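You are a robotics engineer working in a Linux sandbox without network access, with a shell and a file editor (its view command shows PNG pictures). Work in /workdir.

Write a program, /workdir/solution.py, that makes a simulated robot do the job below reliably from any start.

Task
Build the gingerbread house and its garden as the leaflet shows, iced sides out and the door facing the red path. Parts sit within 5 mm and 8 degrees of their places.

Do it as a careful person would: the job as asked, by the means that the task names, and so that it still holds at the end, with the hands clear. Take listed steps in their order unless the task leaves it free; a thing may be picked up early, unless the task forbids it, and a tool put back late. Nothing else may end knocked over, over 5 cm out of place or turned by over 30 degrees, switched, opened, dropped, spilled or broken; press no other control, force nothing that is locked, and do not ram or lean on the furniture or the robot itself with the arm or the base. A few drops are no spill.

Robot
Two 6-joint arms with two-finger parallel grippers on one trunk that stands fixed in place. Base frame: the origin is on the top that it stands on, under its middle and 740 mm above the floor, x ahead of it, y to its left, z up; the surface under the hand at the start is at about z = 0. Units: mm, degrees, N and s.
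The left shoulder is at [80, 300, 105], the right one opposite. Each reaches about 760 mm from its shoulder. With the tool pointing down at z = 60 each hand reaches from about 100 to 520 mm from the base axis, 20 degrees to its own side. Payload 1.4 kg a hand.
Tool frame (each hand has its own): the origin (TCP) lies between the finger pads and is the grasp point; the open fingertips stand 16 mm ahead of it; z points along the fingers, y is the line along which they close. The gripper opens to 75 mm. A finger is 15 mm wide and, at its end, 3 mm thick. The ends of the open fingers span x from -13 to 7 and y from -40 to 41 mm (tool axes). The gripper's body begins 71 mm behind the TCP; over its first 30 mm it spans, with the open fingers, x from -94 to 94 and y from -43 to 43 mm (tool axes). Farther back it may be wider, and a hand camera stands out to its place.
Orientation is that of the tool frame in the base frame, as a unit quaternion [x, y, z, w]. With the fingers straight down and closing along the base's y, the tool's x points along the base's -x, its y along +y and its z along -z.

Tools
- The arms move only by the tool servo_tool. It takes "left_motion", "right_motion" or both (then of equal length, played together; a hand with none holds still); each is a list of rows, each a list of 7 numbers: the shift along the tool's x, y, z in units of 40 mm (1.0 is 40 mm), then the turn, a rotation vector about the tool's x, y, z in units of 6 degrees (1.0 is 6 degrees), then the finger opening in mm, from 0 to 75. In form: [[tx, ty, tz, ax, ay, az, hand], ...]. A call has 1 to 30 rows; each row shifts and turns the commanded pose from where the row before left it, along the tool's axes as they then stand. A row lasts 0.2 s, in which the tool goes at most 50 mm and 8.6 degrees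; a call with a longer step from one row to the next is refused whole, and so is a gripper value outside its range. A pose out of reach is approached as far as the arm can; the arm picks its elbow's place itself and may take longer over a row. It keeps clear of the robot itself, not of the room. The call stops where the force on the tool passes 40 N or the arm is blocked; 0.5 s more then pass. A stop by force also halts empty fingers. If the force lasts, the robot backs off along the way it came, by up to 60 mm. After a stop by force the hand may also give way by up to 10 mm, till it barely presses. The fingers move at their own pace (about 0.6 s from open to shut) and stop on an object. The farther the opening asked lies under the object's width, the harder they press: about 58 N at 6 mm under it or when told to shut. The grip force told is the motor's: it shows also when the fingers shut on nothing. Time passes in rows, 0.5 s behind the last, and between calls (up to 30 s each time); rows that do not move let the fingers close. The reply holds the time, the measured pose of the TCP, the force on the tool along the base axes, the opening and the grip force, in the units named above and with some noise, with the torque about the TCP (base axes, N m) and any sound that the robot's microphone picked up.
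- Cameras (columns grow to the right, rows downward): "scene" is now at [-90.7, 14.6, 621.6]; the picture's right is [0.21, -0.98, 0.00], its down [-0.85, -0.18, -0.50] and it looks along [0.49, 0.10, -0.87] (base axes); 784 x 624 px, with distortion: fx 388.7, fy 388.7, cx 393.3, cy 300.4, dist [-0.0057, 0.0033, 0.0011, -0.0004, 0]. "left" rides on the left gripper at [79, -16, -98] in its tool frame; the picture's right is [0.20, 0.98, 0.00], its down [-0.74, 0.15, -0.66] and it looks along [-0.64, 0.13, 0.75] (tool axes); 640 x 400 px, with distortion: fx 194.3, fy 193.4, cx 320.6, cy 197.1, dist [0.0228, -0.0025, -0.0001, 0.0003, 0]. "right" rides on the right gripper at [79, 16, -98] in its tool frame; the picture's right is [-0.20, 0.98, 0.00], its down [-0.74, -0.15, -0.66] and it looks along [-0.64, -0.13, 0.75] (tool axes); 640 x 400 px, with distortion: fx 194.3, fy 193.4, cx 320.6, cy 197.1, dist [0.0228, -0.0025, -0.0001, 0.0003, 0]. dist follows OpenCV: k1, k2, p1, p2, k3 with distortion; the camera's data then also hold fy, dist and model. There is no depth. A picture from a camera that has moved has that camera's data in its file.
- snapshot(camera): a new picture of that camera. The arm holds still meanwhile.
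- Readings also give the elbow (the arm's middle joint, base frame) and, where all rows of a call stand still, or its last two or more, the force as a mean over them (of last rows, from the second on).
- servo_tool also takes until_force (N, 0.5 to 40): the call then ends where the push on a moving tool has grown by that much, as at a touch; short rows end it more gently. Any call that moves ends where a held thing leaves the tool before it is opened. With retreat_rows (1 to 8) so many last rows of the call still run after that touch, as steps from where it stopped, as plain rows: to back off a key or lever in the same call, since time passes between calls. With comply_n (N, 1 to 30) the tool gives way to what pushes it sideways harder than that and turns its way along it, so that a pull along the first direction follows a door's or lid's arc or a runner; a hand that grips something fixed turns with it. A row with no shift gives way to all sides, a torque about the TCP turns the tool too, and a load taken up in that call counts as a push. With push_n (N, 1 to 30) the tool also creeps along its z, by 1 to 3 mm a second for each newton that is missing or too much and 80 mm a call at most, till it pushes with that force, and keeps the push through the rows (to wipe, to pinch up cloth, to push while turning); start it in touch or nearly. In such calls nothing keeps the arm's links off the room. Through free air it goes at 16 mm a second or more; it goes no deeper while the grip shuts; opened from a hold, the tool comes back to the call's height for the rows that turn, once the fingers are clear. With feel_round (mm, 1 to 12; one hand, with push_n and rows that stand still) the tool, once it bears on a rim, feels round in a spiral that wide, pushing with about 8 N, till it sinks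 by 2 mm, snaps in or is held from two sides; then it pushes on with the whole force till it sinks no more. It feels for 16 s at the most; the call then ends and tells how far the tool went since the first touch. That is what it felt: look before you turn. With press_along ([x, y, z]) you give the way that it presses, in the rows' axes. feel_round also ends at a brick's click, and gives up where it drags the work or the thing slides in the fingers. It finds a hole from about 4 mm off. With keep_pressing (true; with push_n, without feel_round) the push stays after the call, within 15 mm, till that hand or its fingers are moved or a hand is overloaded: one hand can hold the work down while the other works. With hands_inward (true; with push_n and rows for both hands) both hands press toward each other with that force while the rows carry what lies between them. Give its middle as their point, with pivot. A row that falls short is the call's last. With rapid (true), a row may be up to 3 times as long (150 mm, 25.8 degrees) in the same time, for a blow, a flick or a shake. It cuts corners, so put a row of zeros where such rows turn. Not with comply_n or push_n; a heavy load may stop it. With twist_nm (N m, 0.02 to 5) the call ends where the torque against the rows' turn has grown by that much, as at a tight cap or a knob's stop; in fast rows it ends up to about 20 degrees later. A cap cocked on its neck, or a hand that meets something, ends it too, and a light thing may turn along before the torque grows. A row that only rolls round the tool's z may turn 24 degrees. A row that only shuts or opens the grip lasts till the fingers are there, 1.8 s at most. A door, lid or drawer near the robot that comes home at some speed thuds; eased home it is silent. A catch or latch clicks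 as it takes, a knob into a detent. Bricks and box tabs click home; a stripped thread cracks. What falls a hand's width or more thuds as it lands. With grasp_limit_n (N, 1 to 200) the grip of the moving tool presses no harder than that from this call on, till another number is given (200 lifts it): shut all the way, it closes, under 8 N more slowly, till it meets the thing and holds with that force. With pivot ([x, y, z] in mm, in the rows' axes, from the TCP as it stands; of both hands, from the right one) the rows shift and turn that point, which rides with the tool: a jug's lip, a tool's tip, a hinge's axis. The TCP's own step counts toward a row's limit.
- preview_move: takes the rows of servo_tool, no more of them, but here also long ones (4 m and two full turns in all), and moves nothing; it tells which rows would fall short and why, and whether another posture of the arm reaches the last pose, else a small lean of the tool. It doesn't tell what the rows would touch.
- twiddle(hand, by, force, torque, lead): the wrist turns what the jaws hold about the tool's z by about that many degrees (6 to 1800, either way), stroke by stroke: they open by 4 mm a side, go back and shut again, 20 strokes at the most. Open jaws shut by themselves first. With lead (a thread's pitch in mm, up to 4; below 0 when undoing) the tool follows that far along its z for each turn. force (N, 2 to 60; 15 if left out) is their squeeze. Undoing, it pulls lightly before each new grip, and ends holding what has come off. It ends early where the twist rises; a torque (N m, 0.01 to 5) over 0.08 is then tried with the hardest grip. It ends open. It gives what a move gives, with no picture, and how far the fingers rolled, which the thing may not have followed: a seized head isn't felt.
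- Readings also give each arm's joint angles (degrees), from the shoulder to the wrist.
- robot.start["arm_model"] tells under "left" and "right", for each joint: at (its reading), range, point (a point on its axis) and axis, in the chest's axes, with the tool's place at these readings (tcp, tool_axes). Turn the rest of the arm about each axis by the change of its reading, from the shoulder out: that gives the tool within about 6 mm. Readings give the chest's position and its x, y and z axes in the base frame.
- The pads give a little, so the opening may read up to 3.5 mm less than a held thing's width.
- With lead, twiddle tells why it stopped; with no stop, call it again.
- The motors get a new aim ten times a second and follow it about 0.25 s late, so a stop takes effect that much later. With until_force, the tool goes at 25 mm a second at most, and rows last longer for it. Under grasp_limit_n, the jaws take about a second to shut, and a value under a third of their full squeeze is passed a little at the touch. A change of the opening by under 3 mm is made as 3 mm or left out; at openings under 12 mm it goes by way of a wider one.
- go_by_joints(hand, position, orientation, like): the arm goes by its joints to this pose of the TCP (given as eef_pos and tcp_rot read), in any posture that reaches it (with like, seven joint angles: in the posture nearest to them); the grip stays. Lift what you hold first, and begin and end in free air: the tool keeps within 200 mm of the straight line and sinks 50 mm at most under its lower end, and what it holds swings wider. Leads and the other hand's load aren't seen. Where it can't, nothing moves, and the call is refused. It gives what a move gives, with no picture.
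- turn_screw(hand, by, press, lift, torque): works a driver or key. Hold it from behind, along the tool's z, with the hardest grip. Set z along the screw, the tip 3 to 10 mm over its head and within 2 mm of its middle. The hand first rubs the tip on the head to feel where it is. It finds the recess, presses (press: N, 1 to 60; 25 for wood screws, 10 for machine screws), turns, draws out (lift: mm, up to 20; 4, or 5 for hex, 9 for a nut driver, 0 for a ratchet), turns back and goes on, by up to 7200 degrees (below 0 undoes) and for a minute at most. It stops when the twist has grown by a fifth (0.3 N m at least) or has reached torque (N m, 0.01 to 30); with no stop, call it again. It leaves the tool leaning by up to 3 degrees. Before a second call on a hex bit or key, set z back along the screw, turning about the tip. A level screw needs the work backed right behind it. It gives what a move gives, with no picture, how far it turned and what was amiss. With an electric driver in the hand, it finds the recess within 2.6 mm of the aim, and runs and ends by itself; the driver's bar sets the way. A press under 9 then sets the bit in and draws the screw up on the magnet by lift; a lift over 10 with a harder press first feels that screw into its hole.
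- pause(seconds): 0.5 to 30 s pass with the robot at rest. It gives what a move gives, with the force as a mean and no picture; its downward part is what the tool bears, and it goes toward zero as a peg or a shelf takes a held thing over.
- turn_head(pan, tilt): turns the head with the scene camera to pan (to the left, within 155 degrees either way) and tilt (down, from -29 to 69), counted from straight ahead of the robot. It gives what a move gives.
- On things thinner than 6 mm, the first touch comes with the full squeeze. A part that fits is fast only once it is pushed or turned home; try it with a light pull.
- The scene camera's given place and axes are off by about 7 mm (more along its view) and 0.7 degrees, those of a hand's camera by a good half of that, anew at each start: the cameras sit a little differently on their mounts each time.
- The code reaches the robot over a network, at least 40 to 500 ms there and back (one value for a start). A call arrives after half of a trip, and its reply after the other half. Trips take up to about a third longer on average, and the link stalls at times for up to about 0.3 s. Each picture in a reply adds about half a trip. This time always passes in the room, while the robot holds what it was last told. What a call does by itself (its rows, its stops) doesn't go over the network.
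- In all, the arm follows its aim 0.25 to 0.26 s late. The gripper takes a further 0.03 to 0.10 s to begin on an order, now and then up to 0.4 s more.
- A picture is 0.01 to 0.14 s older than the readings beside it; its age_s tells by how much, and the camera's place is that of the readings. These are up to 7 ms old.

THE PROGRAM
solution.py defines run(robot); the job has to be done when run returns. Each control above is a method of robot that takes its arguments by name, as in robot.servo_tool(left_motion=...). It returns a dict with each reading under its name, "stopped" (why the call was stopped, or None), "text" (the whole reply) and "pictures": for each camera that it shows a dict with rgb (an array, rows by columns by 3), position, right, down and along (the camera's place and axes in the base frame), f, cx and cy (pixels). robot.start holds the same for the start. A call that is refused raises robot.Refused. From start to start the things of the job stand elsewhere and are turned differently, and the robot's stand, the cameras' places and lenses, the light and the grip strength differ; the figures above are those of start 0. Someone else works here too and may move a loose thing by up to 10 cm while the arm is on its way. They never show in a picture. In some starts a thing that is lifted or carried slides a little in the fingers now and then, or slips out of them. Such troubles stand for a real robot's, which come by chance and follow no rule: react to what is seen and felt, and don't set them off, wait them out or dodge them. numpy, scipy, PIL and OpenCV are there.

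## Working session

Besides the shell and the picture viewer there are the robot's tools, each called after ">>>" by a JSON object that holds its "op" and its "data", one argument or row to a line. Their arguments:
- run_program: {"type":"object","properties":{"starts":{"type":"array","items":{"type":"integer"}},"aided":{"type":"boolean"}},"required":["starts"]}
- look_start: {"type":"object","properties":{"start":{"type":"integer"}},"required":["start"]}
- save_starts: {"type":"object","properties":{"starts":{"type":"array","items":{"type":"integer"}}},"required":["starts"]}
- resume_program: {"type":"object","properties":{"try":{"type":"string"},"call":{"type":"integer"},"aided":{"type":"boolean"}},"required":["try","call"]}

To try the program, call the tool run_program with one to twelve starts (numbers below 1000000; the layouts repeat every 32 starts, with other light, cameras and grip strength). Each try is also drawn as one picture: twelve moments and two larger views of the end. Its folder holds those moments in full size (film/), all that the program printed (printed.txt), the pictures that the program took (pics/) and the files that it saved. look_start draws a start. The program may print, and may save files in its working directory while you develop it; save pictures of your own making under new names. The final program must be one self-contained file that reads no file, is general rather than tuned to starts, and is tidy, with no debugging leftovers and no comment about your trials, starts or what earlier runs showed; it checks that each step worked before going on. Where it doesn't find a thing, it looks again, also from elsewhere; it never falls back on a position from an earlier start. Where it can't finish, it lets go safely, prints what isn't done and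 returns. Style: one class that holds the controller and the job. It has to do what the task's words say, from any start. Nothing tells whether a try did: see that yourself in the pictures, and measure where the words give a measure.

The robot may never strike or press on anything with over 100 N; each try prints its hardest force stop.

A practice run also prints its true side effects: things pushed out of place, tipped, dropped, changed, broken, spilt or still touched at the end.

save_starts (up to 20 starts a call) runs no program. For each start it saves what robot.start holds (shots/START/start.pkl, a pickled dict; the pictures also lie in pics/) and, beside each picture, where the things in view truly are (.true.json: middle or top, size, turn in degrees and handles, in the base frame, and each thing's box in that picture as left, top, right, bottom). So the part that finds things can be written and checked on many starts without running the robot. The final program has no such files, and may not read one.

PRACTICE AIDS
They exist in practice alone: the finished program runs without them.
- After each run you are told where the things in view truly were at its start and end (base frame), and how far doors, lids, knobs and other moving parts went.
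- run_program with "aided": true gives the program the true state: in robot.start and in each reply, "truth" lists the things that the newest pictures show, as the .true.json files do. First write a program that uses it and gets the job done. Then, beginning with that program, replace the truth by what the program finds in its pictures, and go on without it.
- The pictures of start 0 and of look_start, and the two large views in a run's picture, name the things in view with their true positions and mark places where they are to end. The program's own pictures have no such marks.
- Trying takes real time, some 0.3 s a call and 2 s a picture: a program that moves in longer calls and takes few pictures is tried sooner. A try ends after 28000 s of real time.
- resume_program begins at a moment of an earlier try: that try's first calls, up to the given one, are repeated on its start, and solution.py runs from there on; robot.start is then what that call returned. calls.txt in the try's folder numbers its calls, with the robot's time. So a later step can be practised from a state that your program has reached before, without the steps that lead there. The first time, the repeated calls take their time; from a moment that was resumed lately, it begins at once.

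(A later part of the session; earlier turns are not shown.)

```bash
cd /workdir; cat src/3_vision.py src/4_parts.py
```

```text
# ---------------------------------------------------------------- pictures

CHANNEL_MIX = np.array([[0.33, 0.33, 0.33], [1.3, -1.3, 0], [0, 0.5, -0.5]], np.float32)
HAND_LENS = dict(focal=np.full(2, 194.0), centre=np.array([320, 200]), distortion=np.zeros(5), size=np.array([640, 400]))


def make_view(picture, camera):
    image = cv2.GaussianBlur(np.asarray(picture["rgb"], np.float32), (0, 0), 0.6)
    focal = np.array([picture["f"], picture.get("fy", picture["f"])])
    return Record(camera=camera, image=image, log=np.log(cv2.GaussianBlur(image, (0, 0), 0.6) + 12), maps={},
                  focal=focal, centre=np.array([picture["cx"], picture["cy"]]), size=np.array(image.shape[1::-1]),
                  distortion=np.asarray(picture.get("dist", np.zeros(5)), float))


def picture_pose(picture):
    pose = shift(*picture["position"])
    pose[:3, :3] = Rotation.from_matrix(np.transpose([picture[k] for k in ("right", "down", "along")])).as_matrix()
    return pose


def project(view, points):
    x, y = np.moveaxis(np.clip(points[..., :2] / np.maximum(points[..., 2:], 1e-3), -2.4, 2.4), -1, 0)
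    k1, k2, p1, p2, k3 = view.distortion
    r = x * x + y * y
    gain = 1 + r * (k1 + r * (k2 + r * k3))
    bent = [x * gain + 2 * p1 * x * y + p2 * (r + 2 * x * x), y * gain + p1 * (r + 2 * y * y) + 2 * p2 * x * y]
    return np.stack(bent, -1) * view.focal + view.centre


def sight_lines(view, pixels):
    matrix = np.array([[view.focal[0], 0, view.centre[0]], [0, view.focal[1], view.centre[1]], [0, 0, 1]])
    flat = cv2.undistortPoints(np.asarray(pixels, float).reshape(-1, 1, 2), matrix, view.distortion).reshape(-1, 2)
    return np.c_[flat, np.ones(len(flat))]


def in_picture(view, points, border=5):
    pixels = project(view, points)
    inside = (pixels > border) & (pixels < view.size - 1 - border)
    return inside.all(-1) & (points[..., 2] > 25)


def sample(image, pixels):
    return cv2.remap(image, pixels.astype(np.float32), None, cv2.INTER_LINEAR, borderMode=cv2.BORDER_REPLICATE)


def linearise(view, pose, edges):
    """Pixels of edge samples, their outward normals, their pixels per mm, and the pixels' slopes by the twist."""
    points = apply(pose, edges["point"])
    pixels = project(view, points)
    slopes = np.stack([project(view, points + 0.1 * axis) - pixels for axis in pose[:3, :3].T], -1) / 0.1
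    along, out = (np.einsum("nij,nj->ni", slopes, edges[name]) for name in ("along", "out"))
    normals = unit(along[:, ::-1] * [1, -1])
    normals *= np.where(dot(normals, out) < 0, -1, 1)[:, None]
    return pixels, normals, length(along), np.concatenate([slopes, np.cross(edges["point"][:, None], slopes)], -1)


def facing_edges(view, pose, edges, most):
    """The edge samples that a camera could see, spread evenly over the picture; silhouettes become OUTLINE."""
    sight = inverse(pose)[:3, 3] - edges["point"]
    scale = view.focal[0] / length(sight)
    sight = unit(sight)
    face, flank, kind = dot(edges["face"], sight), dot(edges["flank"], sight), edges["kind"]
    silhouette = (face > 0) != (flank > 0)
    shows = np.select([kind == MARK, kind == LINE, kind == FOLD],
                      [face > 0.02, face * scale > 0.12, silhouette | (np.minimum(face, flank) * scale > 0.45)], silhouette)
    shows &= in_picture(view, apply(pose, edges["point"]))
    edges, sight, silhouette = edges[shows], sight[shows], silhouette[shows]
    smooth = edges["kind"] == ROUND
    edges["along"][smooth] = unit(np.cross(edges["out"][smooth], sight[smooth]))
    edges["kind"][silhouette | (edges["kind"] == MARK)] = OUTLINE
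    share = np.minimum(linearise(view, pose, edges)[2] * edges["step"] / 2.5, 1)
    share *= min(1, most / (share.sum() + 1))
    return edges[np.diff(np.floor(np.cumsum(share)), prepend=0) > 0]


def gradient(image):
    return np.stack([cv2.Sobel(image, -1, 1, 0), cv2.Sobel(image, -1, 0, 1)], -1) / 8


def response_map(view, key, blur):
    """Two channels per pixel: a colour's unit gradient, the doubled direction of any edge, or white lines."""
    if (key, blur) not in view.maps:
        if blur:
            response = cv2.GaussianBlur(response_map(view, key, 0), (0, 0), blur)
        elif key == "line":
            ridge = cv2.morphologyEx(view.log[..., 2].copy(), cv2.MORPH_TOPHAT, np.ones((7, 7), np.uint8))
            ridge = 1.3 * ridge ** 2 / (ridge ** 2 + 0.1) - 0.15
            response = np.dstack([ridge, ridge])
        elif key == "any":
            gx, gy = np.moveaxis(gradient(view.log @ CHANNEL_MIX.T), -1, 0)
            xx, yy, xy = dot(gx, gx), dot(gy, gy), dot(gx, gy)
            response = np.dstack([xx - yy, 2 * xy]) / (xx + yy + 0.05 ** 2)[..., None]
        else:
            slope = gradient(view.log @ CONTRAST_WEIGHTS[key].astype(np.float32))
            response = slope / np.sqrt(dot(slope, slope) + 0.07 ** 2)[..., None]
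        view.maps[key, blur] = response
    return view.maps[key, blur]


def edge_score(view, edges, normals, pixels, blur):
    """The mean response at the pixels (guesses x samples x 2) for each guess."""
    kind = edges["kind"]
    doubled = np.c_[normals[:, 0] ** 2 - normals[:, 1] ** 2, 2 * normals[:, 0] * normals[:, 1]]
    groups = [("any", kind != LINE, 0.45 * doubled), ("line", kind == LINE, np.full_like(normals, 0.5))]
    groups += [(c, (kind == OUTLINE) & (edges["colour"] == c), -0.7 * normals) for c in np.unique(edges["colour"])]
    score = np.zeros(len(pixels))
    for key, chosen, weights in groups:
        if chosen.any():
            values = sample(response_map(view, key, blur), pixels[:, chosen])
            score += values.reshape(len(pixels), -1) @ weights[chosen].ravel().astype(np.float32)
    return score / len(edges)


def search_edges(view, pose, root, edges, random):
    """A coarse-to-fine random search for the best state; the twist is root @ state, the prior a unit Gaussian."""
    best, elite = np.zeros(6), np.zeros((1, 6))
    blur, first = None, True
    while blur != 0.7:
        pixels, normals, _, slopes = linearise(view, pose @ from_twist(root @ best), edges)
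        slopes = slopes @ root
        _, gains, axes = np.linalg.svd(np.einsum("ni,nij->nj", normals, slopes), full_matrices=False)
        gains /= np.sqrt(len(edges))
        if blur is None:
            blur = next((b for b in (5.6, 2.8, 1.4) if gains[0] > 2.2 * b), 0.7)
        else:
            blur /= 2
        for reach in (2.0, 1.0):
            width = np.minimum(0.5, reach * blur / (gains + 1e-6)) / 2 if not first else np.full(6, 1.2)
            guesses = elite[random.integers(len(elite), size=1500 if first else 500)]
            guesses = np.vstack([elite, guesses + random.normal(size=guesses.shape) * width @ axes])
            moved = (guesses - best) @ slopes.reshape(-1, 6).T + pixels.ravel()
            scores = edge_score(view, edges, normals, moved.reshape(len(guesses), -1, 2), blur)
            elite = guesses[np.argsort(0.004 * dot(guesses, guesses) / (0.3 + blur) - scores)[:12]]
            first = False
        best = elite[0]
    return best


def measure_edges(view, edges, pixels, normals, reach):
    """Offset along its normal and strength (0 to 1) of the likeliest edge near each sample."""
    steps = np.arange(-5.5, 5.6, 0.5)
    lines = pixels[:, None] + steps[:, None] * normals[:, None]
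    profile = np.mean([sample(view.image, lines + k * (normals[:, ::-1] * [1, -1])[:, None]) for k in (-1, 0, 1)], 0)
    profile = profile / (profile[:, 6:-6].mean(1, keepdims=True) + 12)
    slope = profile[:, 4:-2] - profile[:, 2:-4]
    signed = -dot(slope, CONTRAST_WEIGHTS[edges["colour"]][:, None])
    unsigned = length(slope @ CHANNEL_MIX.T)
    outline = np.maximum(signed, 0) + 0.6 * unsigned * np.clip(1.6 + signed / (0.5 * unsigned + 0.02), 0.1, 1)
    ridge = 0.5 * (profile[:, 3:-3] - (profile[:, :-6] + profile[:, 6:]) / 2)[..., 1:].mean(-1)
    kind = edges["kind"][:, None]
    response = np.select([kind == OUTLINE, kind == LINE], [outline, np.maximum(ridge, 0)], 0.6 * unsigned)
    before, here, after = response[:, :-2], response[:, 1:-1], response[:, 2:]
    offsets = steps[4:-4] + 0.25 * np.clip((after - before) / np.maximum(2 * here - before - after, 1e-6), -1, 1)
    strength = here ** 2 / (here ** 2 + 0.05 ** 2) * ((here >= before) & (here > after))
    choice = np.arange(len(edges)), np.argmax(strength * here ** 0.3 * np.exp(-0.5 * (offsets / reach) ** 2), 1)
    return offsets[choice], strength[choice]


def fit_edges(view, pose, root, visible, random):
    """Fits a shape, seen at about this pose, to the picture; visible(pose) gives the edge samples in sight."""
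    edges = visible(pose)
    if len(edges) < 12:
        return None
    state = search_edges(view, pose, root, edges[::len(edges) // 160 + 1], random)
    for step, reach in enumerate((2.0, 1.5, 1.2, 1.0, 1.0)):
        now = pose @ from_twist(root @ state)
        if step in (0, 2):
            edges = visible(now)
            if len(edges) < 12:
                return None
        pixels, normals, _, slopes = linearise(view, now, edges)
        slopes = np.einsum("ni,nij->nj", normals, slopes)
        offsets, strength = measure_edges(view, edges, pixels, normals, reach)
        share = np.where(edges["kind"] == FOLD, 0.5, 1.0)
        white, change = slopes @ root, np.zeros(6)
        for _ in range(3):
            weights = share * strength / (1 + ((offsets - white @ change) / (0.6 * reach)) ** 2) ** 2
            weights *= min(1, 50 / len(edges)) / 0.4 ** 2
            information = white.T * weights @ white
            change = np.linalg.solve(information + np.eye(6), white.T @ (weights * offsets) - state)
        state = state + change
    hits = strength * np.exp(-0.5 * ((offsets - white @ change) / 0.7) ** 2)
    return Record(state=state, information=slopes.T * weights @ slopes, edges=edges, hits=hits,
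                  quality=share @ hits / share.sum(), evidence=share @ (hits - 0.4) - 0.25 * state @ state)


# Log ratios of red to green and of green to blue, in white light.
TINTS = {"yellow": (0.23, 1.15), "orange": (0.56, 0.84), "red": (1.08, 0.04), "pink": (0.43, -0.13),
         "green": (-0.6, 0.56), "purple": (0.56, -0.66), "ginger": (0.48, 0.38), "table": (0.3, 0.54),
         "knot": (0.36, 0.7), "tray": (0.24, 0.34), "white": (0, 0), "cream": (0.14, 0.14)}


def blobs(view, tint):
    """Middles and areas, in pixels, of the patches of that tint."""
    if "tints" not in view.maps:
        ratios = -np.diff(np.log(view.image / view.camera.white + 0.05), axis=-1)
        view.maps["tints"] = cdist(ratios.reshape(-1, 2) * [1.6, 1], np.array(list(TINTS.values())) * [1.6, 1]).argmin(1)
    mask = (view.maps["tints"] == list(TINTS).index(tint)).reshape(view.image.shape[:2]).astype(np.uint8)
    mask = cv2.morphologyEx(cv2.morphologyEx(mask, cv2.MORPH_OPEN, np.ones((2, 2))), cv2.MORPH_CLOSE, np.ones((5, 5)))
    _, _, stats, middles = cv2.connectedComponentsWithStats(mask)
    return middles[1:], stats[1:, cv2.CC_STAT_AREA]


def behind_balls(eye, points, balls):
    rays = points - eye
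    centres = balls[:, :3] - eye
    nearest = np.clip(unit(rays) @ centres.T, 0, length(rays)[:, None] - 1)
    gaps = dot(centres, centres) - 2 * nearest * (unit(rays) @ centres.T) + nearest ** 2
    return (gaps < (balls[:, 3] + 0.6) ** 2).any(1)


# ---------------------------------------------------------------- the parts: how they are held, lie and fit

FLIPS = spin("z", [0, 180])
SPINS = spin("z", np.arange(0, 360, 15))
GRIP_FORCE = 15.0


def grasps(spot, turns, depth, width, pinch, cost=0.0):
    """Tool poses in the part's frame. The pads meet the part at the spot, that far along the tool's z, and bring
    the pinch points (given from the spot) into the middle between them."""
    return [Record(pose=shift(*spot) @ turn @ flip @ POINT_DOWN @ shift(1, 0, -depth), width=width, cost=cost,
                   pinch=np.add(spot, pinch)) for turn in turns for flip in FLIPS]


def tilts(low, high, step=10):
    return spin("y", np.arange(low, high + 1, step))


def kind(form, holds, turns, rests, tint, patch):
    """Turns leave the part looking the same. Rests are its poses on a flat top, below its patch (mm2) of that tint."""
    def fits(grasp):
        balls = carried(grasp.pose, hand_balls(1, grasp.width + 3))
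        return (surface_distance(SHAPES[form], balls[:, :3]) > balls[:, 3]).all()
    return Record(grasps=list(filter(fits, holds)), turns=turns, rests=rests, tint=tint, patch=patch)


def plate_kind(form, heights, tint, patch, edgewise=()):
    """Is taken by its faces at these heights, or by its edges at some (height, width)."""
    faces, edges = [(10, 0, 0), (-10, 0, 0), (0, 0, 10)], [(0, 0, -6), (0, 0, 6)]
    holds = [grasp for rank, z in enumerate(heights) for grasp in
             grasps((0, 0, z), tilts(-60, 60, 5), 10.5 if form == "upper tree" else 8, 6, faces, rank / 2)]
    holds += [grasp for z, width in edgewise
              for grasp in grasps((0, 0, z), spin("z", 90) @ tilts(-60, 60, 5), 9, width, edges, 3)]
    middle = 0.55 * SHAPES[form].low[2] + 0.45 * SHAPES[form].high[2]
    rests = shift(0, 0, 3) @ spin("x", [90, -90]) @ shift(0, 0, -middle)
    return kind(form, holds, FLIPS[:1] if "wall" in form or "gable" in form else FLIPS, rests, tint, patch)


def lollipop_kind(colour):
    holds = [grasp for slant in (0, 20, -20, 40, -40)
             for grasp in grasps((0, 0, 0), spin("x", slant) @ tilts(0, 130), 7, 2 * BALL, [(0, 0, 0)], abs(slant) / 20)]
    holds += grasps((0, 0, -32), tilts(50, 130), 13, 5, [(0, 0, -5), (0, 0, 5)], 4)
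    return kind(colour + " lollipop", holds, SPINS, [shift(0, 0, BALL) @ spin("y", 80)], colour, 480)


def gumdrop_kind(colour):
    axis = [(0, 0, -5), (0, 0, 5)]
    holds = [grasp for z, depth, cost in ((3, 9, 0), (3, 11, 0.3), (5, 11.5, 0.8), (5, 13, 2))
             for grasp in grasps((0, 0, z), tilts(0, 130), depth, 17, axis, cost)]
    holds += grasps((0, 0, 0), [UPRIGHT], 11, 2 * GUMDROP_HALF, [(0, 0, 0)], 3)
    rests = [shift(0, 0, GUMDROP_HALF), shift(0, 0, 8.5) @ spin("y", 90)]
    return kind(colour + " gumdrop", holds, SPINS, rests, colour, 380)


def roof_kind():
    holds = [grasp for tilt, depth in ((0, 9), (15, 10), (-15, 10), (30, 11), (-30, 11))
             for grasp in grasps((0, 0, 11), SPINS[:12] @ spin("y", tilt), depth, 22, [(0, 0, -6), (0, 0, 6)], abs(tilt) / 30)]
    return kind("roof", holds, FLIPS, [shift(0, 0, 6)], "pink", 560)


def stick_kind():
    holds = grasps((0, 0, 0), tilts(45, 135, 5), 12.5, 12, [(0, 0, -8), (0, 0, 8)])
    turns = np.concatenate([SPINS, spin("x", 180) @ SPINS])
    return kind("candy stick", holds, turns, [shift(0, 0, 6) @ spin("y", 90)], "red", 100)


KINDS = {
    "wall": plate_kind("wall", (44,), "ginger", 6000),
    "back gable": plate_kind("back gable", (90, 76, 62), "ginger", 9000),
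    "front gable": plate_kind("front gable", (90, 76, 62), "ginger", 8000),
    "lower tree": plate_kind("lower tree", (32, 44), "green", 2000),
    "upper tree": plate_kind("upper tree", (69,), "green", 2000),
    "fence": plate_kind("fence", (19,), "ginger", 1400, [(17, 48)]),
    "man": plate_kind("man", (30, 42), "ginger", 1400, [(44.5, 18.4), (28, 40)]),
    "roof": roof_kind(),
    "candy stick": stick_kind(),
    **{colour + " lollipop": lollipop_kind(colour) for colour in LOLLIPOP_HOLES},
    **{colour + " gumdrop": gumdrop_kind(colour) for colour in GUMDROP_HOLES},
}
LOOSE = ["roof", "roof", "red lollipop", "orange lollipop", "yellow gumdrop"]
HOLE_DEPTH = 11.0


def station(parent, pose, depth=0.0, way=UP, aside=(0, 0, 0), **more):
    """A place for a part. It comes out along the way, is free after that depth, and then also moves aside."""
    fields = dict(parent=parent, pose=pose, depth=depth, way=np.asarray(way, float), aside=np.asarray(aside, float),
                  anchors=(), toll=0.0, part=None)
    return Record(**{**fields, **more})


def leaflet_seats(board):
    """The parts' places on the board, in the leaflet's order. Anchors are points on the parts that carry a seat."""
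    seats = {}

    def add(name, form, pose, depth=TAB, **more):
        seats[name] = station(board, pose, depth, name=name, form=form, **more)

    for hand, side in SIDES.items():
        add(hand + " wall", "wall", shift(WALL_X, side * WALL_Y, 0) @ spin("z", 90 + 90 * side))
    for name, x, side in zip(("back gable", "front gable"), GABLE_X, (1, -1)):
        add(name, name, shift(x, 0, 0) @ spin("z", 90 * side), aside=(0.6 * side, 0, 0))
    for colour, (x, y) in LOLLIPOP_HOLES.items():
        add(colour + " lollipop", colour + " lollipop", shift(x, y, LOLLIPOP_TIP - HOLE_DEPTH), HOLE_DEPTH)
    for colour, (x, y) in GUMDROP_HOLES.items():
        add(colour + " gumdrop", colour + " gumdrop", shift(x, y, GUMDROP_HALF - HOLE_DEPTH), HOLE_DEPTH)
    gables = [seats["back gable"], seats["front gable"]]
    for hand, side in SIDES.items():
        slope = shift(WALL_X, 0, RIDGE) @ spin("x", -45 * side)
        add(hand + " roof panel", "roof", slope @ shift(0, side * PEG_FROM_RIDGE, 6) @ spin("z", 90), PEG,
            way=slope[:3, 2], anchors=[(gable, (0, 0, 0.75 * RIDGE)) for gable in gables])
    add("candy stick", "candy stick", shift(WALL_X, 0, RIDGE + 8.5) @ spin("y", 90), 0,
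        anchors=[(seats[hand + " roof panel"], (0, 0, 0)) for hand in SIDES])
    for hand, side in SIDES.items():
        add(hand + " lower tree half", "lower tree", shift(TREE_X, side * TREE_Y, 0) @ spin("z", 90))
    for hand, side in SIDES.items():
        add(hand + " upper tree half", "upper tree", shift(TREE_X, side * TREE_Y, 0), 58,
            anchors=[(seats[hand + " lower tree half"], (0, 0, 45))])
    for hand, side in SIDES.items():
        add(hand + " fence", "fence", shift(FRONT_X, side * FENCE_Y, 0) @ spin("z", 90))
    add("gingerbread man", "man", shift(FRONT_X, 0, 0) @ spin("z", 90))
    return list(seats.values())


# Whose empty seats a part may stand in while it is taken anew; by default those of its own form.
LODGINGS = {"wall": ("wall", "back gable", "front gable"), "back gable": ("front gable",)}
```

```bash
cd /workdir; cat src/5_filter.py src/6_find.py
```

```text
# ---------------------------------------------------------------- the controller and the job

# An arm's errors, per joint: offset, sag per N m, change over the range, play; then the twist of its foot.
JOINT_PLAY = np.array([0.16, 0.07, 0.07, 0.12, 0.2, 0.15])
ARM_SPREAD = np.diag(np.r_[np.r_[[1.2, 1.2, 1.2, 2, 2, 3.5], [0.01, 0.1, 0.2, 0.8, 2, 2], [0.3] * 6, JOINT_PLAY] ** 2,
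                           np.diag(spread(1.5, 0.2))])
JOINT_MIDDLE = np.array([0.0, 25, 75, 60, 0, 0])
FIT_FLOOR = spread(0.12, 0.15)
ON_TABLE = spread((1, 1, 0.02), (0.01, 0.01, 0.4))
IN_SLOT = spread((0.8, 0.7, 0.3), (1.0, 0.4, 0.9))
IN_JAWS = spread((1, 0.1, 1), (0.2, 1.6, 0.2))
SEEN_WELL = 0.52
ROW_UNITS = np.r_[[40.0] * 3, [6 * DEGREE] * 3]
DITHER = np.array([0.45, 1, -1, 0.9, 0.8, -0.6])
NUDGES = [(0, 0), (0, 0), (1.5, 0), (-1.5, 0), (0, 1.3), (0, -1.3), (3, 0), (-3, 0)]
SPARE_OPENING, HOVER, LEAST_ROOM = 18.0, 20.0, 3.0
PARK = np.array([50.0, -20, 100, 70, 0, 0])


class Trouble(Exception):
    """A step did not work out as it should."""


class Builder:
    def __init__(self, robot):
        self.robot = robot
        self.random = np.random.default_rng(0)
        self.covariance = np.zeros((0, 0))
        self.frames, self.things, self.parts, self.arms = [], [], [], {}
        for hand, side in SIDES.items():
            joints = read_joints(hand, robot.start)
            arm = self.add_frame(hand, None, ARM_SPREAD, side=side, errors=np.zeros(len(ARM_SPREAD)), joints=joints,
                                 command=joints, opening=75.0, width=75.0, held=None, parked=False, trust=0.0)
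            arm.camera = self.add_frame(hand, arm, spread(2.8, 0.45), CAMERA_MOUNTS[hand], white=None)
            arm.jaws = self.add_frame("jaws", arm, spread(0.25, 0.4), slack=None)
            self.arms[hand] = arm
        self.head = self.add_frame("head", None, spread(1e-3, 1e-3))
        self.scene = self.add_frame("scene", self.head, spread((5, 5, 9), 0.7), white=None)
        self.board = self.add_thing("board", slack=9 * ON_TABLE)
        self.trays = {name: self.add_thing("full " + name, slack=9 * ON_TABLE) for name in STOCK}
        self.seats = leaflet_seats(self.board)
        self.surroundings = []

    # ------------------------------------------------------------ what is where

    def add_frame(self, name, parent, covariance, pose=np.eye(4), errors=None, **more):
        """Adds an arm, a camera or a thing to the filter; its error is a twist in its own frame."""
        start = len(self.covariance)
        frame = Record(name=name, parent=parent, pose=pose, errors=errors, at=slice(start, start + len(covariance)), **more)
        self.covariance = np.pad(self.covariance, (0, len(covariance)))
        self.frames.append(frame)
        self.loosen(frame, covariance)
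        return frame

    def add_thing(self, form, slack):
        """Slack is how far the thing may have slid when it is not quite where it was."""
        thing = self.add_frame(form, None, slack, shape=SHAPES[form], slack=slack, found=False)
        self.things.append(thing)
        return thing

    def loosen(self, frame, covariance):
        self.covariance[frame.at, frame.at] += covariance

    def reset(self, frame, parent, pose, covariance):
        """Forgets a thing's pose and takes this one, relative to the parent."""
        frame.parent, frame.pose = parent, pose
        self.covariance[frame.at] = self.covariance[:, frame.at] = 0
        self.loosen(frame, covariance)

    def remap(self, frame, mapping):
        self.covariance[frame.at] = mapping @ self.covariance
        self.covariance[:, frame.at] = self.covariance @ mapping.T

    def attach(self, frame, parent, turn=np.eye(4)):
        """Lets a thing move with another parent from now on; a turn of its symmetry may rename its axes."""
        world = self.where(frame) @ turn
        self.remap(frame, adjoint(inverse(world)) @ (self.twists(frame) - self.twists(parent)))
        frame.parent, frame.pose = parent, inverse(self.where(parent)) @ world

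    def error_basis(self, arm, joints):
        terms = (np.ones(6), gravity_torques(arm.side, joints), (joints - JOINT_MIDDLE) / 50, np.ones(6))
        return np.hstack([np.diag(term) for term in terms])

    def joint_error(self, arm, joints):
        return self.error_basis(arm, joints) @ arm.errors[:24]

    def arm_pose(self, arm, joints):
        return from_twist(arm.errors[24:]) @ tool_pose(arm.side, joints + self.joint_error(arm, joints))

    def aim(self, arm, pose):
        """The joint readings at which the tool truly has this pose."""
        joints = solve_joints(arm.side, inverse(from_twist(arm.errors[24:])) @ pose)
        return joints - self.joint_error(arm, joints - self.joint_error(arm, joints))

    def where(self, frame):
        if frame is None:
            return np.eye(4)
        if frame.errors is None:
            return self.where(frame.parent) @ frame.pose
        return self.arm_pose(frame, frame.joints)

    def twists(self, frame):
        """How each of the filter's errors moves the frame, as twists in the base frame."""
        if frame is None:
            return np.zeros((6, len(self.covariance)))
        matrix = self.twists(frame.parent)
        if frame.errors is None:
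            matrix[:, frame.at] = adjoint(self.where(frame))
        else:
            by_joint = joint_twists(frame.side, frame.joints) @ self.error_basis(frame, frame.joints)
            matrix[:, frame.at] = np.hstack([by_joint, np.eye(6)])
        return matrix

    def relative_errors(self, frame, reference):
        """How each of the filter's errors moves the frame against the reference, in the frame's axes."""
        return adjoint(inverse(self.where(frame))) @ (self.twists(frame) - self.twists(reference))

    def doubt(self, frame, reference):
        mapping = self.relative_errors(frame, reference)
        return mapping @ self.covariance @ mapping.T + 1e-12 * np.eye(6)

    def correct(self, frame, reference, twist, information):
        """Takes in that the frame is best estimated as off by this twist, with that much new information."""
        shared = self.covariance @ self.relative_errors(frame, reference).T
        prior = self.doubt(frame, reference)
        change = shared @ np.linalg.solve(prior, twist)
        self.covariance -= shared @ np.linalg.solve(np.eye(6) + information @ prior, information) @ shared.T
        self.covariance = (self.covariance + self.covariance.T) / 2
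        for other in self.frames:
            if other.errors is None:
                other.pose = other.pose @ from_twist(change[other.at])
            else:
                other.errors = other.errors + change[other.at]

    def constrain(self, frame, reference, slopes, errors, deviation):
        """Takes in that these errors, which change with the frame's twist by the slopes, are about zero."""
        information = slopes.T @ slopes / deviation ** 2
        total = np.linalg.inv(self.doubt(frame, reference)) + information
        self.correct(frame, reference, np.linalg.solve(total, -slopes.T @ errors / deviation ** 2), information)

    def track_arm(self, arm, joints):
        """Takes new joint readings; the play of the joints is known less the farther they have moved."""
        kept = np.exp(-np.abs(joints - arm.joints).max() / 12)
        play = slice(arm.at.start + 18, arm.at.start + 24)
        self.covariance[play] *= kept
        self.covariance[:, play] *= kept
        self.covariance[play, play] += np.diag((1 - kept ** 2) * JOINT_PLAY ** 2)
        arm.errors[18:24] *= kept
        arm.joints = joints

    def known(self):
        return [thing for thing in self.things if thing.found]

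    def middle(self, thing):
        return apply(self.where(thing), (thing.shape.low + thing.shape.high) / 2)[0]

    def ground(self, points):
        """The height of the table, board or tray under each point."""
        heights = np.zeros(points.shape[:-1])
        for top in [self.board, *self.trays.values()]:
            pose = self.where(top)
            over = (np.abs(apply(inverse(pose), points)[..., :2]) < top.shape.high[:2]).all(-1)
            heights[over] = pose[2, 3]
        return heights

    # ------------------------------------------------------------ seeing

    def take_view(self, camera):
        picture = self.robot.snapshot(camera=camera.name)["pictures"][camera.name]
        view = make_view(picture, camera)
        if camera is self.scene:
            self.head.pose = picture_pose(picture)
        else:
            arm = camera.parent
            self.track_arm(arm, solve_joints(arm.side, picture_pose(picture) @ inverse(CAMERA_MOUNTS[arm.name])))
            arm.jaws.shape = jaw_shape(arm.width)
            self.observe(view, arm.jaws)
        return view

    def arm_balls(self, arm):
        hand = carried(self.where(arm), hand_balls(arm.side, arm.width))
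        return np.vstack([hand, link_balls(arm.side, arm.joints)])

    def obstruction(self, view, thing):
        """A test for which points (base frame) are hidden by the robot or by things other than this one."""
        eye = self.where(view.camera)[:3, 3]
        balls = np.vstack([POLE_BALLS] + [self.arm_balls(arm) for arm in self.arms.values() if arm.jaws is not thing])
        balls = balls[length(balls[:, :3] - eye) > balls[:, 3] + 45]
        others = [(other.shape, inverse(self.where(other))) for other in self.known() if other is not thing]

        def hidden(points):
            blocked = behind_balls(eye, points, balls)
            for form, local in others:
                blocked |= blocks_sight(form, (local @ np.r_[eye, 1])[:3], apply(local, points), -0.3)
            return blocked | (points[:, 2] < -2)
        return hidden

    def edges_in_sight(self, view, thing):
        """A function from the thing's pose in the camera's frame to those of its edge samples that show."""
        camera, hidden = self.where(view.camera), self.obstruction(view, thing)

        def visible(pose):
            edges = facing_edges(view, pose, thing.shape.edges, 400)
            edges = edges[~blocks_sight(thing.shape, inverse(pose)[:3, 3], edges["point"], 0.6)]
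            return edges[~hidden(apply(camera @ pose, edges["point"]))]
        return visible

    def fit(self, view, thing, slack=0.0):
        """Fits the thing's edges to the picture, within what is known of its pose; changes nothing."""
        root = np.linalg.cholesky(self.doubt(thing, view.camera) + slack)
        pose = inverse(self.where(view.camera)) @ self.where(thing)
        result = fit_edges(view, pose, root, self.edges_in_sight(view, thing), self.random)
        if result:
            result.twist, result.slack = root @ result.state, slack
        return result

    def accept(self, view, thing, result):
        self.loosen(thing, result.slack)
        information = result.information @ np.linalg.inv(np.eye(6) + FIT_FLOOR @ result.information)
        self.correct(thing, view.camera, result.twist, information)
        if thing is self.board and view.camera.white is None:
            snow = np.c_[self.random.uniform(-100, 100, (400, 2)), np.zeros(400)]
            snow = apply(inverse(self.where(view.camera)) @ self.where(thing), snow)
            colours = sample(view.image, project(view, snow[in_picture(view, snow)])[None])[0]
            view.camera.white = np.median(colours[colours[:, 2] >= np.percentile(colours[:, 2], 70)], 0)

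    def observe(self, view, thing):
        """Updates the thing from the picture. True if it was seen, False if it is missing, None if out of sight."""
        result = self.fit(view, thing)
        if result is None:
            return None
        slid = thing.slack is not None and self.fit(view, thing, thing.slack)
        if slid and slid.evidence > result.evidence + 3 + 0.04 * len(result.edges):
            result = slid
        if result.quality > SEEN_WELL:
            self.accept(view, thing, result)
        return bool(result.quality > SEEN_WELL)

    def look(self, camera, *things):
        """Takes a picture and updates the things from it in turn; tells what was seen of the last."""
        view = self.take_view(camera)
        return [self.observe(view, thing) for thing in things if thing and thing.found][-1]

    # ------------------------------------------------------------ finding things

    def scan(self, view, thing, guesses, covariance, least):
        """Tries a missing thing at each guessed pose, and keeps the best fit if it has that much evidence."""
        before, best = self.where(thing), None
        for guess in guesses:
            self.reset(thing, None, guess, covariance)
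            result = self.fit(view, thing)
            if result and result.quality > SEEN_WELL and result.evidence > (best.evidence if best else least):
                best, best.guess = result, guess
        self.reset(thing, None, best.guess if best else before, covariance)
        if best:
            self.accept(view, thing, best)
            thing.found = True
        return thing.found

    def patches(self, view, part):
        """Places on the table, board or trays where the picture shows a patch of the part's tint and size."""
        camera, kind_ = self.where(view.camera), part.kind
        middles, areas = blobs(view, kind_.tint)
        middles, areas = middles[areas > 8], areas[areas > 8]
        if not len(areas):
            return []
        eye, rays = camera[:3, 3], sight_lines(view, middles) @ camera[:3, :3].T
        height = 16 if part.name == "roof" else kind_.rests[0][2, 3]
        depths = (height + BOARD_TOP - eye[2]) / np.minimum(rays[:, 2], -1e-3)
        ground = self.ground(eye + depths[:, None] * rays)
        depths = (height + ground - eye[2]) / np.minimum(rays[:, 2], -1e-3)
        spots = eye + depths[:, None] * rays
        misfit = np.abs(np.log(areas * (depths / view.focal[0]) ** 2 / length(rays) / kind_.patch))
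        free = self.clearance(np.c_[spots, np.zeros(len(spots))][:, None], self.obstacles(part)) > 1
        good = (misfit < 1.1) & free & (spots[:, 0] > -30) & (spots[:, 0] < 740) & (np.abs(spots[:, 1]) < 900)
        good &= ~self.obstruction(view, part)(spots - height * UP + 3 * UP)
        return [np.r_[spots[k, :2], ground[k]] for k in np.argsort(misfit) if good[k]][:4]

    def spot(self, view, part, near=None):
        """Looks for a part that lies loose anywhere in the picture, or only near a point."""
        spots = [p for p in self.patches(view, part) if near is None or length(p - near) < 60]
        guesses = [shift(*p) @ turn @ rest for p in spots for rest in part.kind.rests for turn in SPINS[::2]]
        if self.scan(view, part, guesses, spread(5, 9), least=3):
            part.station, part.slack, part.looks = None, spread(3, 5), 0
        return part.found

    def viewpoints(self, arm, target, distances, count):
        """Joint readings, clear of everything, at which the hand's camera has the target ahead of the fingers."""
        def draw(low, high):
            return self.random.uniform(low, high, count)
        pan = np.degrees(np.arctan2(target[1] - 300 * arm.side, target[0] - 60))
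        turns = spin("z", pan + draw(-25, 25)) @ spin("y", draw(-50, 0)) @ spin("x", draw(-30, 30)) @ spin("z", draw(-100, 100))
        cameras = turns @ POINT_DOWN @ arm.camera.pose
        sights = unit(np.c_[draw(-0.4, 0.4), draw(-0.65, -0.2), np.ones(count)]) * draw(*distances)[:, None]
        cameras[:, :3, 3] = target - np.einsum("nij,nj->ni", cameras[:, :3, :3], sights)
        joints = solve_joints(arm.side, cameras @ inverse(arm.camera.pose)) - self.joint_error(arm, arm.joints)
        joints = joints[joint_room(joints) > 8][:250]
        return joints[self.arm_clearance(arm, joints) > 32] if len(joints) else joints

    def gain(self, arm, joints, thing):
        """How much a picture from these joint readings would tell about the thing."""
        now, arm.joints = arm.joints, joints
        view = Record(camera=arm.camera, **HAND_LENS)
        pose = inverse(self.where(arm.camera)) @ self.where(thing)
        edges, doubt = self.edges_in_sight(view, thing)(pose), self.doubt(thing, arm.camera)
        arm.joints = now
        _, normals, _, slopes = linearise(view, pose, edges)
        slopes = np.einsum("ni,nij->nj", normals, slopes) * min(1, 60 / (len(edges) + 1)) ** 0.5
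        return np.linalg.slogdet(np.eye(6) + 3 * slopes.T @ slopes @ doubt)[1] + 2 * np.log(len(edges) + 1)

    def face(self, arm, thing, distances=(130, 230)):
        """Moves the hand to where its camera learns most about the thing. False if it cannot get there."""
        self.make_room(arm)
        for widen in (1, 1.5, 2):
            choices = self.viewpoints(arm, self.middle(thing), np.multiply(distances, widen), 1500)[:24]
            if len(choices):
                merits = [self.gain(arm, q, thing) - np.abs(q - arm.joints).max() / 60 for q in choices]
                self.travel(arm, choices[np.argmax(merits)])
                return True
        return False

    def nearer_arm(self, point):
        return self.arms["left" if point[1] > 0 else "right"]

    def inspect(self, part):
        """Learns a loose part's pose from close by, or finds that it is not there."""
        arm = self.nearer_arm(self.middle(part))
        for _ in range(6):
            if not self.face(arm, part, (110, 190)):
                break
            view = self.take_view(arm.camera)
            if part.looks == 0 or not self.observe(view, part):
                part.found, near = False, self.middle(part)
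                if not self.spot(view, part, near):
                    raise Trouble(f"the {part.name} is not where it was seen")
            part.looks += 1
            if part.looks >= 3:
                break

    def search_views(self, near):
        """Pictures from the head, and then from both hands over the table, beginning near a point."""
        for arm in self.arms.values():
            self.park(arm)
        for y in sorted((-450, 0, 450), key=lambda y: abs(y - near[1])):
            self.turn_head((330, y))
            yield self.take_view(self.scene)
        board = self.where(self.board)[1, 3] if self.board.found else 0
        targets = [np.array([x, board + y, 0]) for x in (150, 370, 590) for y in range(-560, 561, 224)]
        for target in sorted(targets, key=lambda p: length(p - near)) if self.surroundings else ():
            arm = self.nearer_arm(target)
            self.make_room(arm)
            choices = self.viewpoints(arm, target, (230, 400), 3000)
            if len(choices):
                eyes = (tool_pose(arm.side, choices) @ arm.camera.pose)[:, :3, 3]
                self.travel(arm, choices[np.argmax(unit(eyes - target)[:, 2])])
                yield self.take_view(arm.camera)

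    def search(self, parts):
        """Looks around till these parts are found."""
        for view in self.search_views(self.middle(parts[0])):
            if view.camera.white is not None and all([part.found or self.spot(view, part) for part in parts]):
                return
        raise Trouble("cannot find the " + ", ".join(part.name for part in parts if not part.found))

    def turn_head(self, point):
        pan, tilt = np.degrees([np.arctan2(point[1], point[0] + 90), np.arctan2(620, np.hypot(point[0] + 90, point[1]))])
        self.read(self.robot.turn_head(pan=float(pan), tilt=float(np.clip(tilt, 40, 66))))

    def find_board_and_trays(self):
        for view in self.search_views(np.zeros(3)):
            guesses = [shift(335, y, BOARD_TOP) @ spin("z", yaw) for y in range(-360, 361, 60) for yaw in (-9, 9)]
            if not (self.board.found or self.scan(view, self.board, guesses, spread((28, 25, 0.3), (0.1, 0.1, 6)), 45)):
                continue
            for name, side in (("tray", -1), ("rack", 1)):
                guesses = [shift(x, self.where(self.board)[1, 3] + side * y, TRAY_TOP)
                           for x in (295, 330, 365) for y in range(250, 401, 30)]
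                if not self.trays[name].found:
                    self.scan(view, self.trays[name], guesses, spread((15, 12, 0.3), (0.1, 0.1, 5)), 30)
            if all(tray.found for tray in self.trays.values()):
                return
        raise Trouble("cannot find the board and both trays")

    def add_part(self, form):
        part = self.add_thing(form, slack=spread(3, 5))
        vars(part).update(kind=KINDS[form], station=None, looks=0)
        self.parts.append(part)
        return part

    def survey(self):
        """Finds everything, and learns the errors of arms and cameras from close views of the board and trays."""
        for arm in self.arms.values():
            self.glide(arm, shift(-15, 0, 45) @ self.where(arm) @ spin("y", -15))
        self.find_board_and_trays()
        for name, tray in self.trays.items():
            tray.shape = SHAPES["tray"]
            for form, pose in STOCK[name]:
                part = self.add_part(form)
                part.found, part.station, part.slack = True, station(tray, pose, TAB), 4 * IN_SLOT
                self.reset(part, tray, pose, 2 * IN_SLOT)
        self.surroundings = [(SHAPES[form], self.where(self.trays["tray"]) @ pose) for form, pose in SURROUNDINGS.items()]
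        loose = [self.add_part(form) for form in LOOSE]
        for view in itertools.islice(self.search_views(np.zeros(3)), 3):
            for part in loose:
                part.found or self.spot(view, part)
        for arm, name in zip(self.arms.values(), ("rack", "tray")):
            stock = [part for part in self.parts if part.parent is self.trays[name]]
            for thing in [self.board] * 4 + [stock[0], stock[3], stock[-1 if name == "rack" else 6]]:
                if self.face(arm, thing, (170, 260)):
                    self.look(arm.camera, *([thing] if thing is self.board else stock))
        if not all(part.found for part in loose):
            self.search([part for part in loose if not part.found])
```

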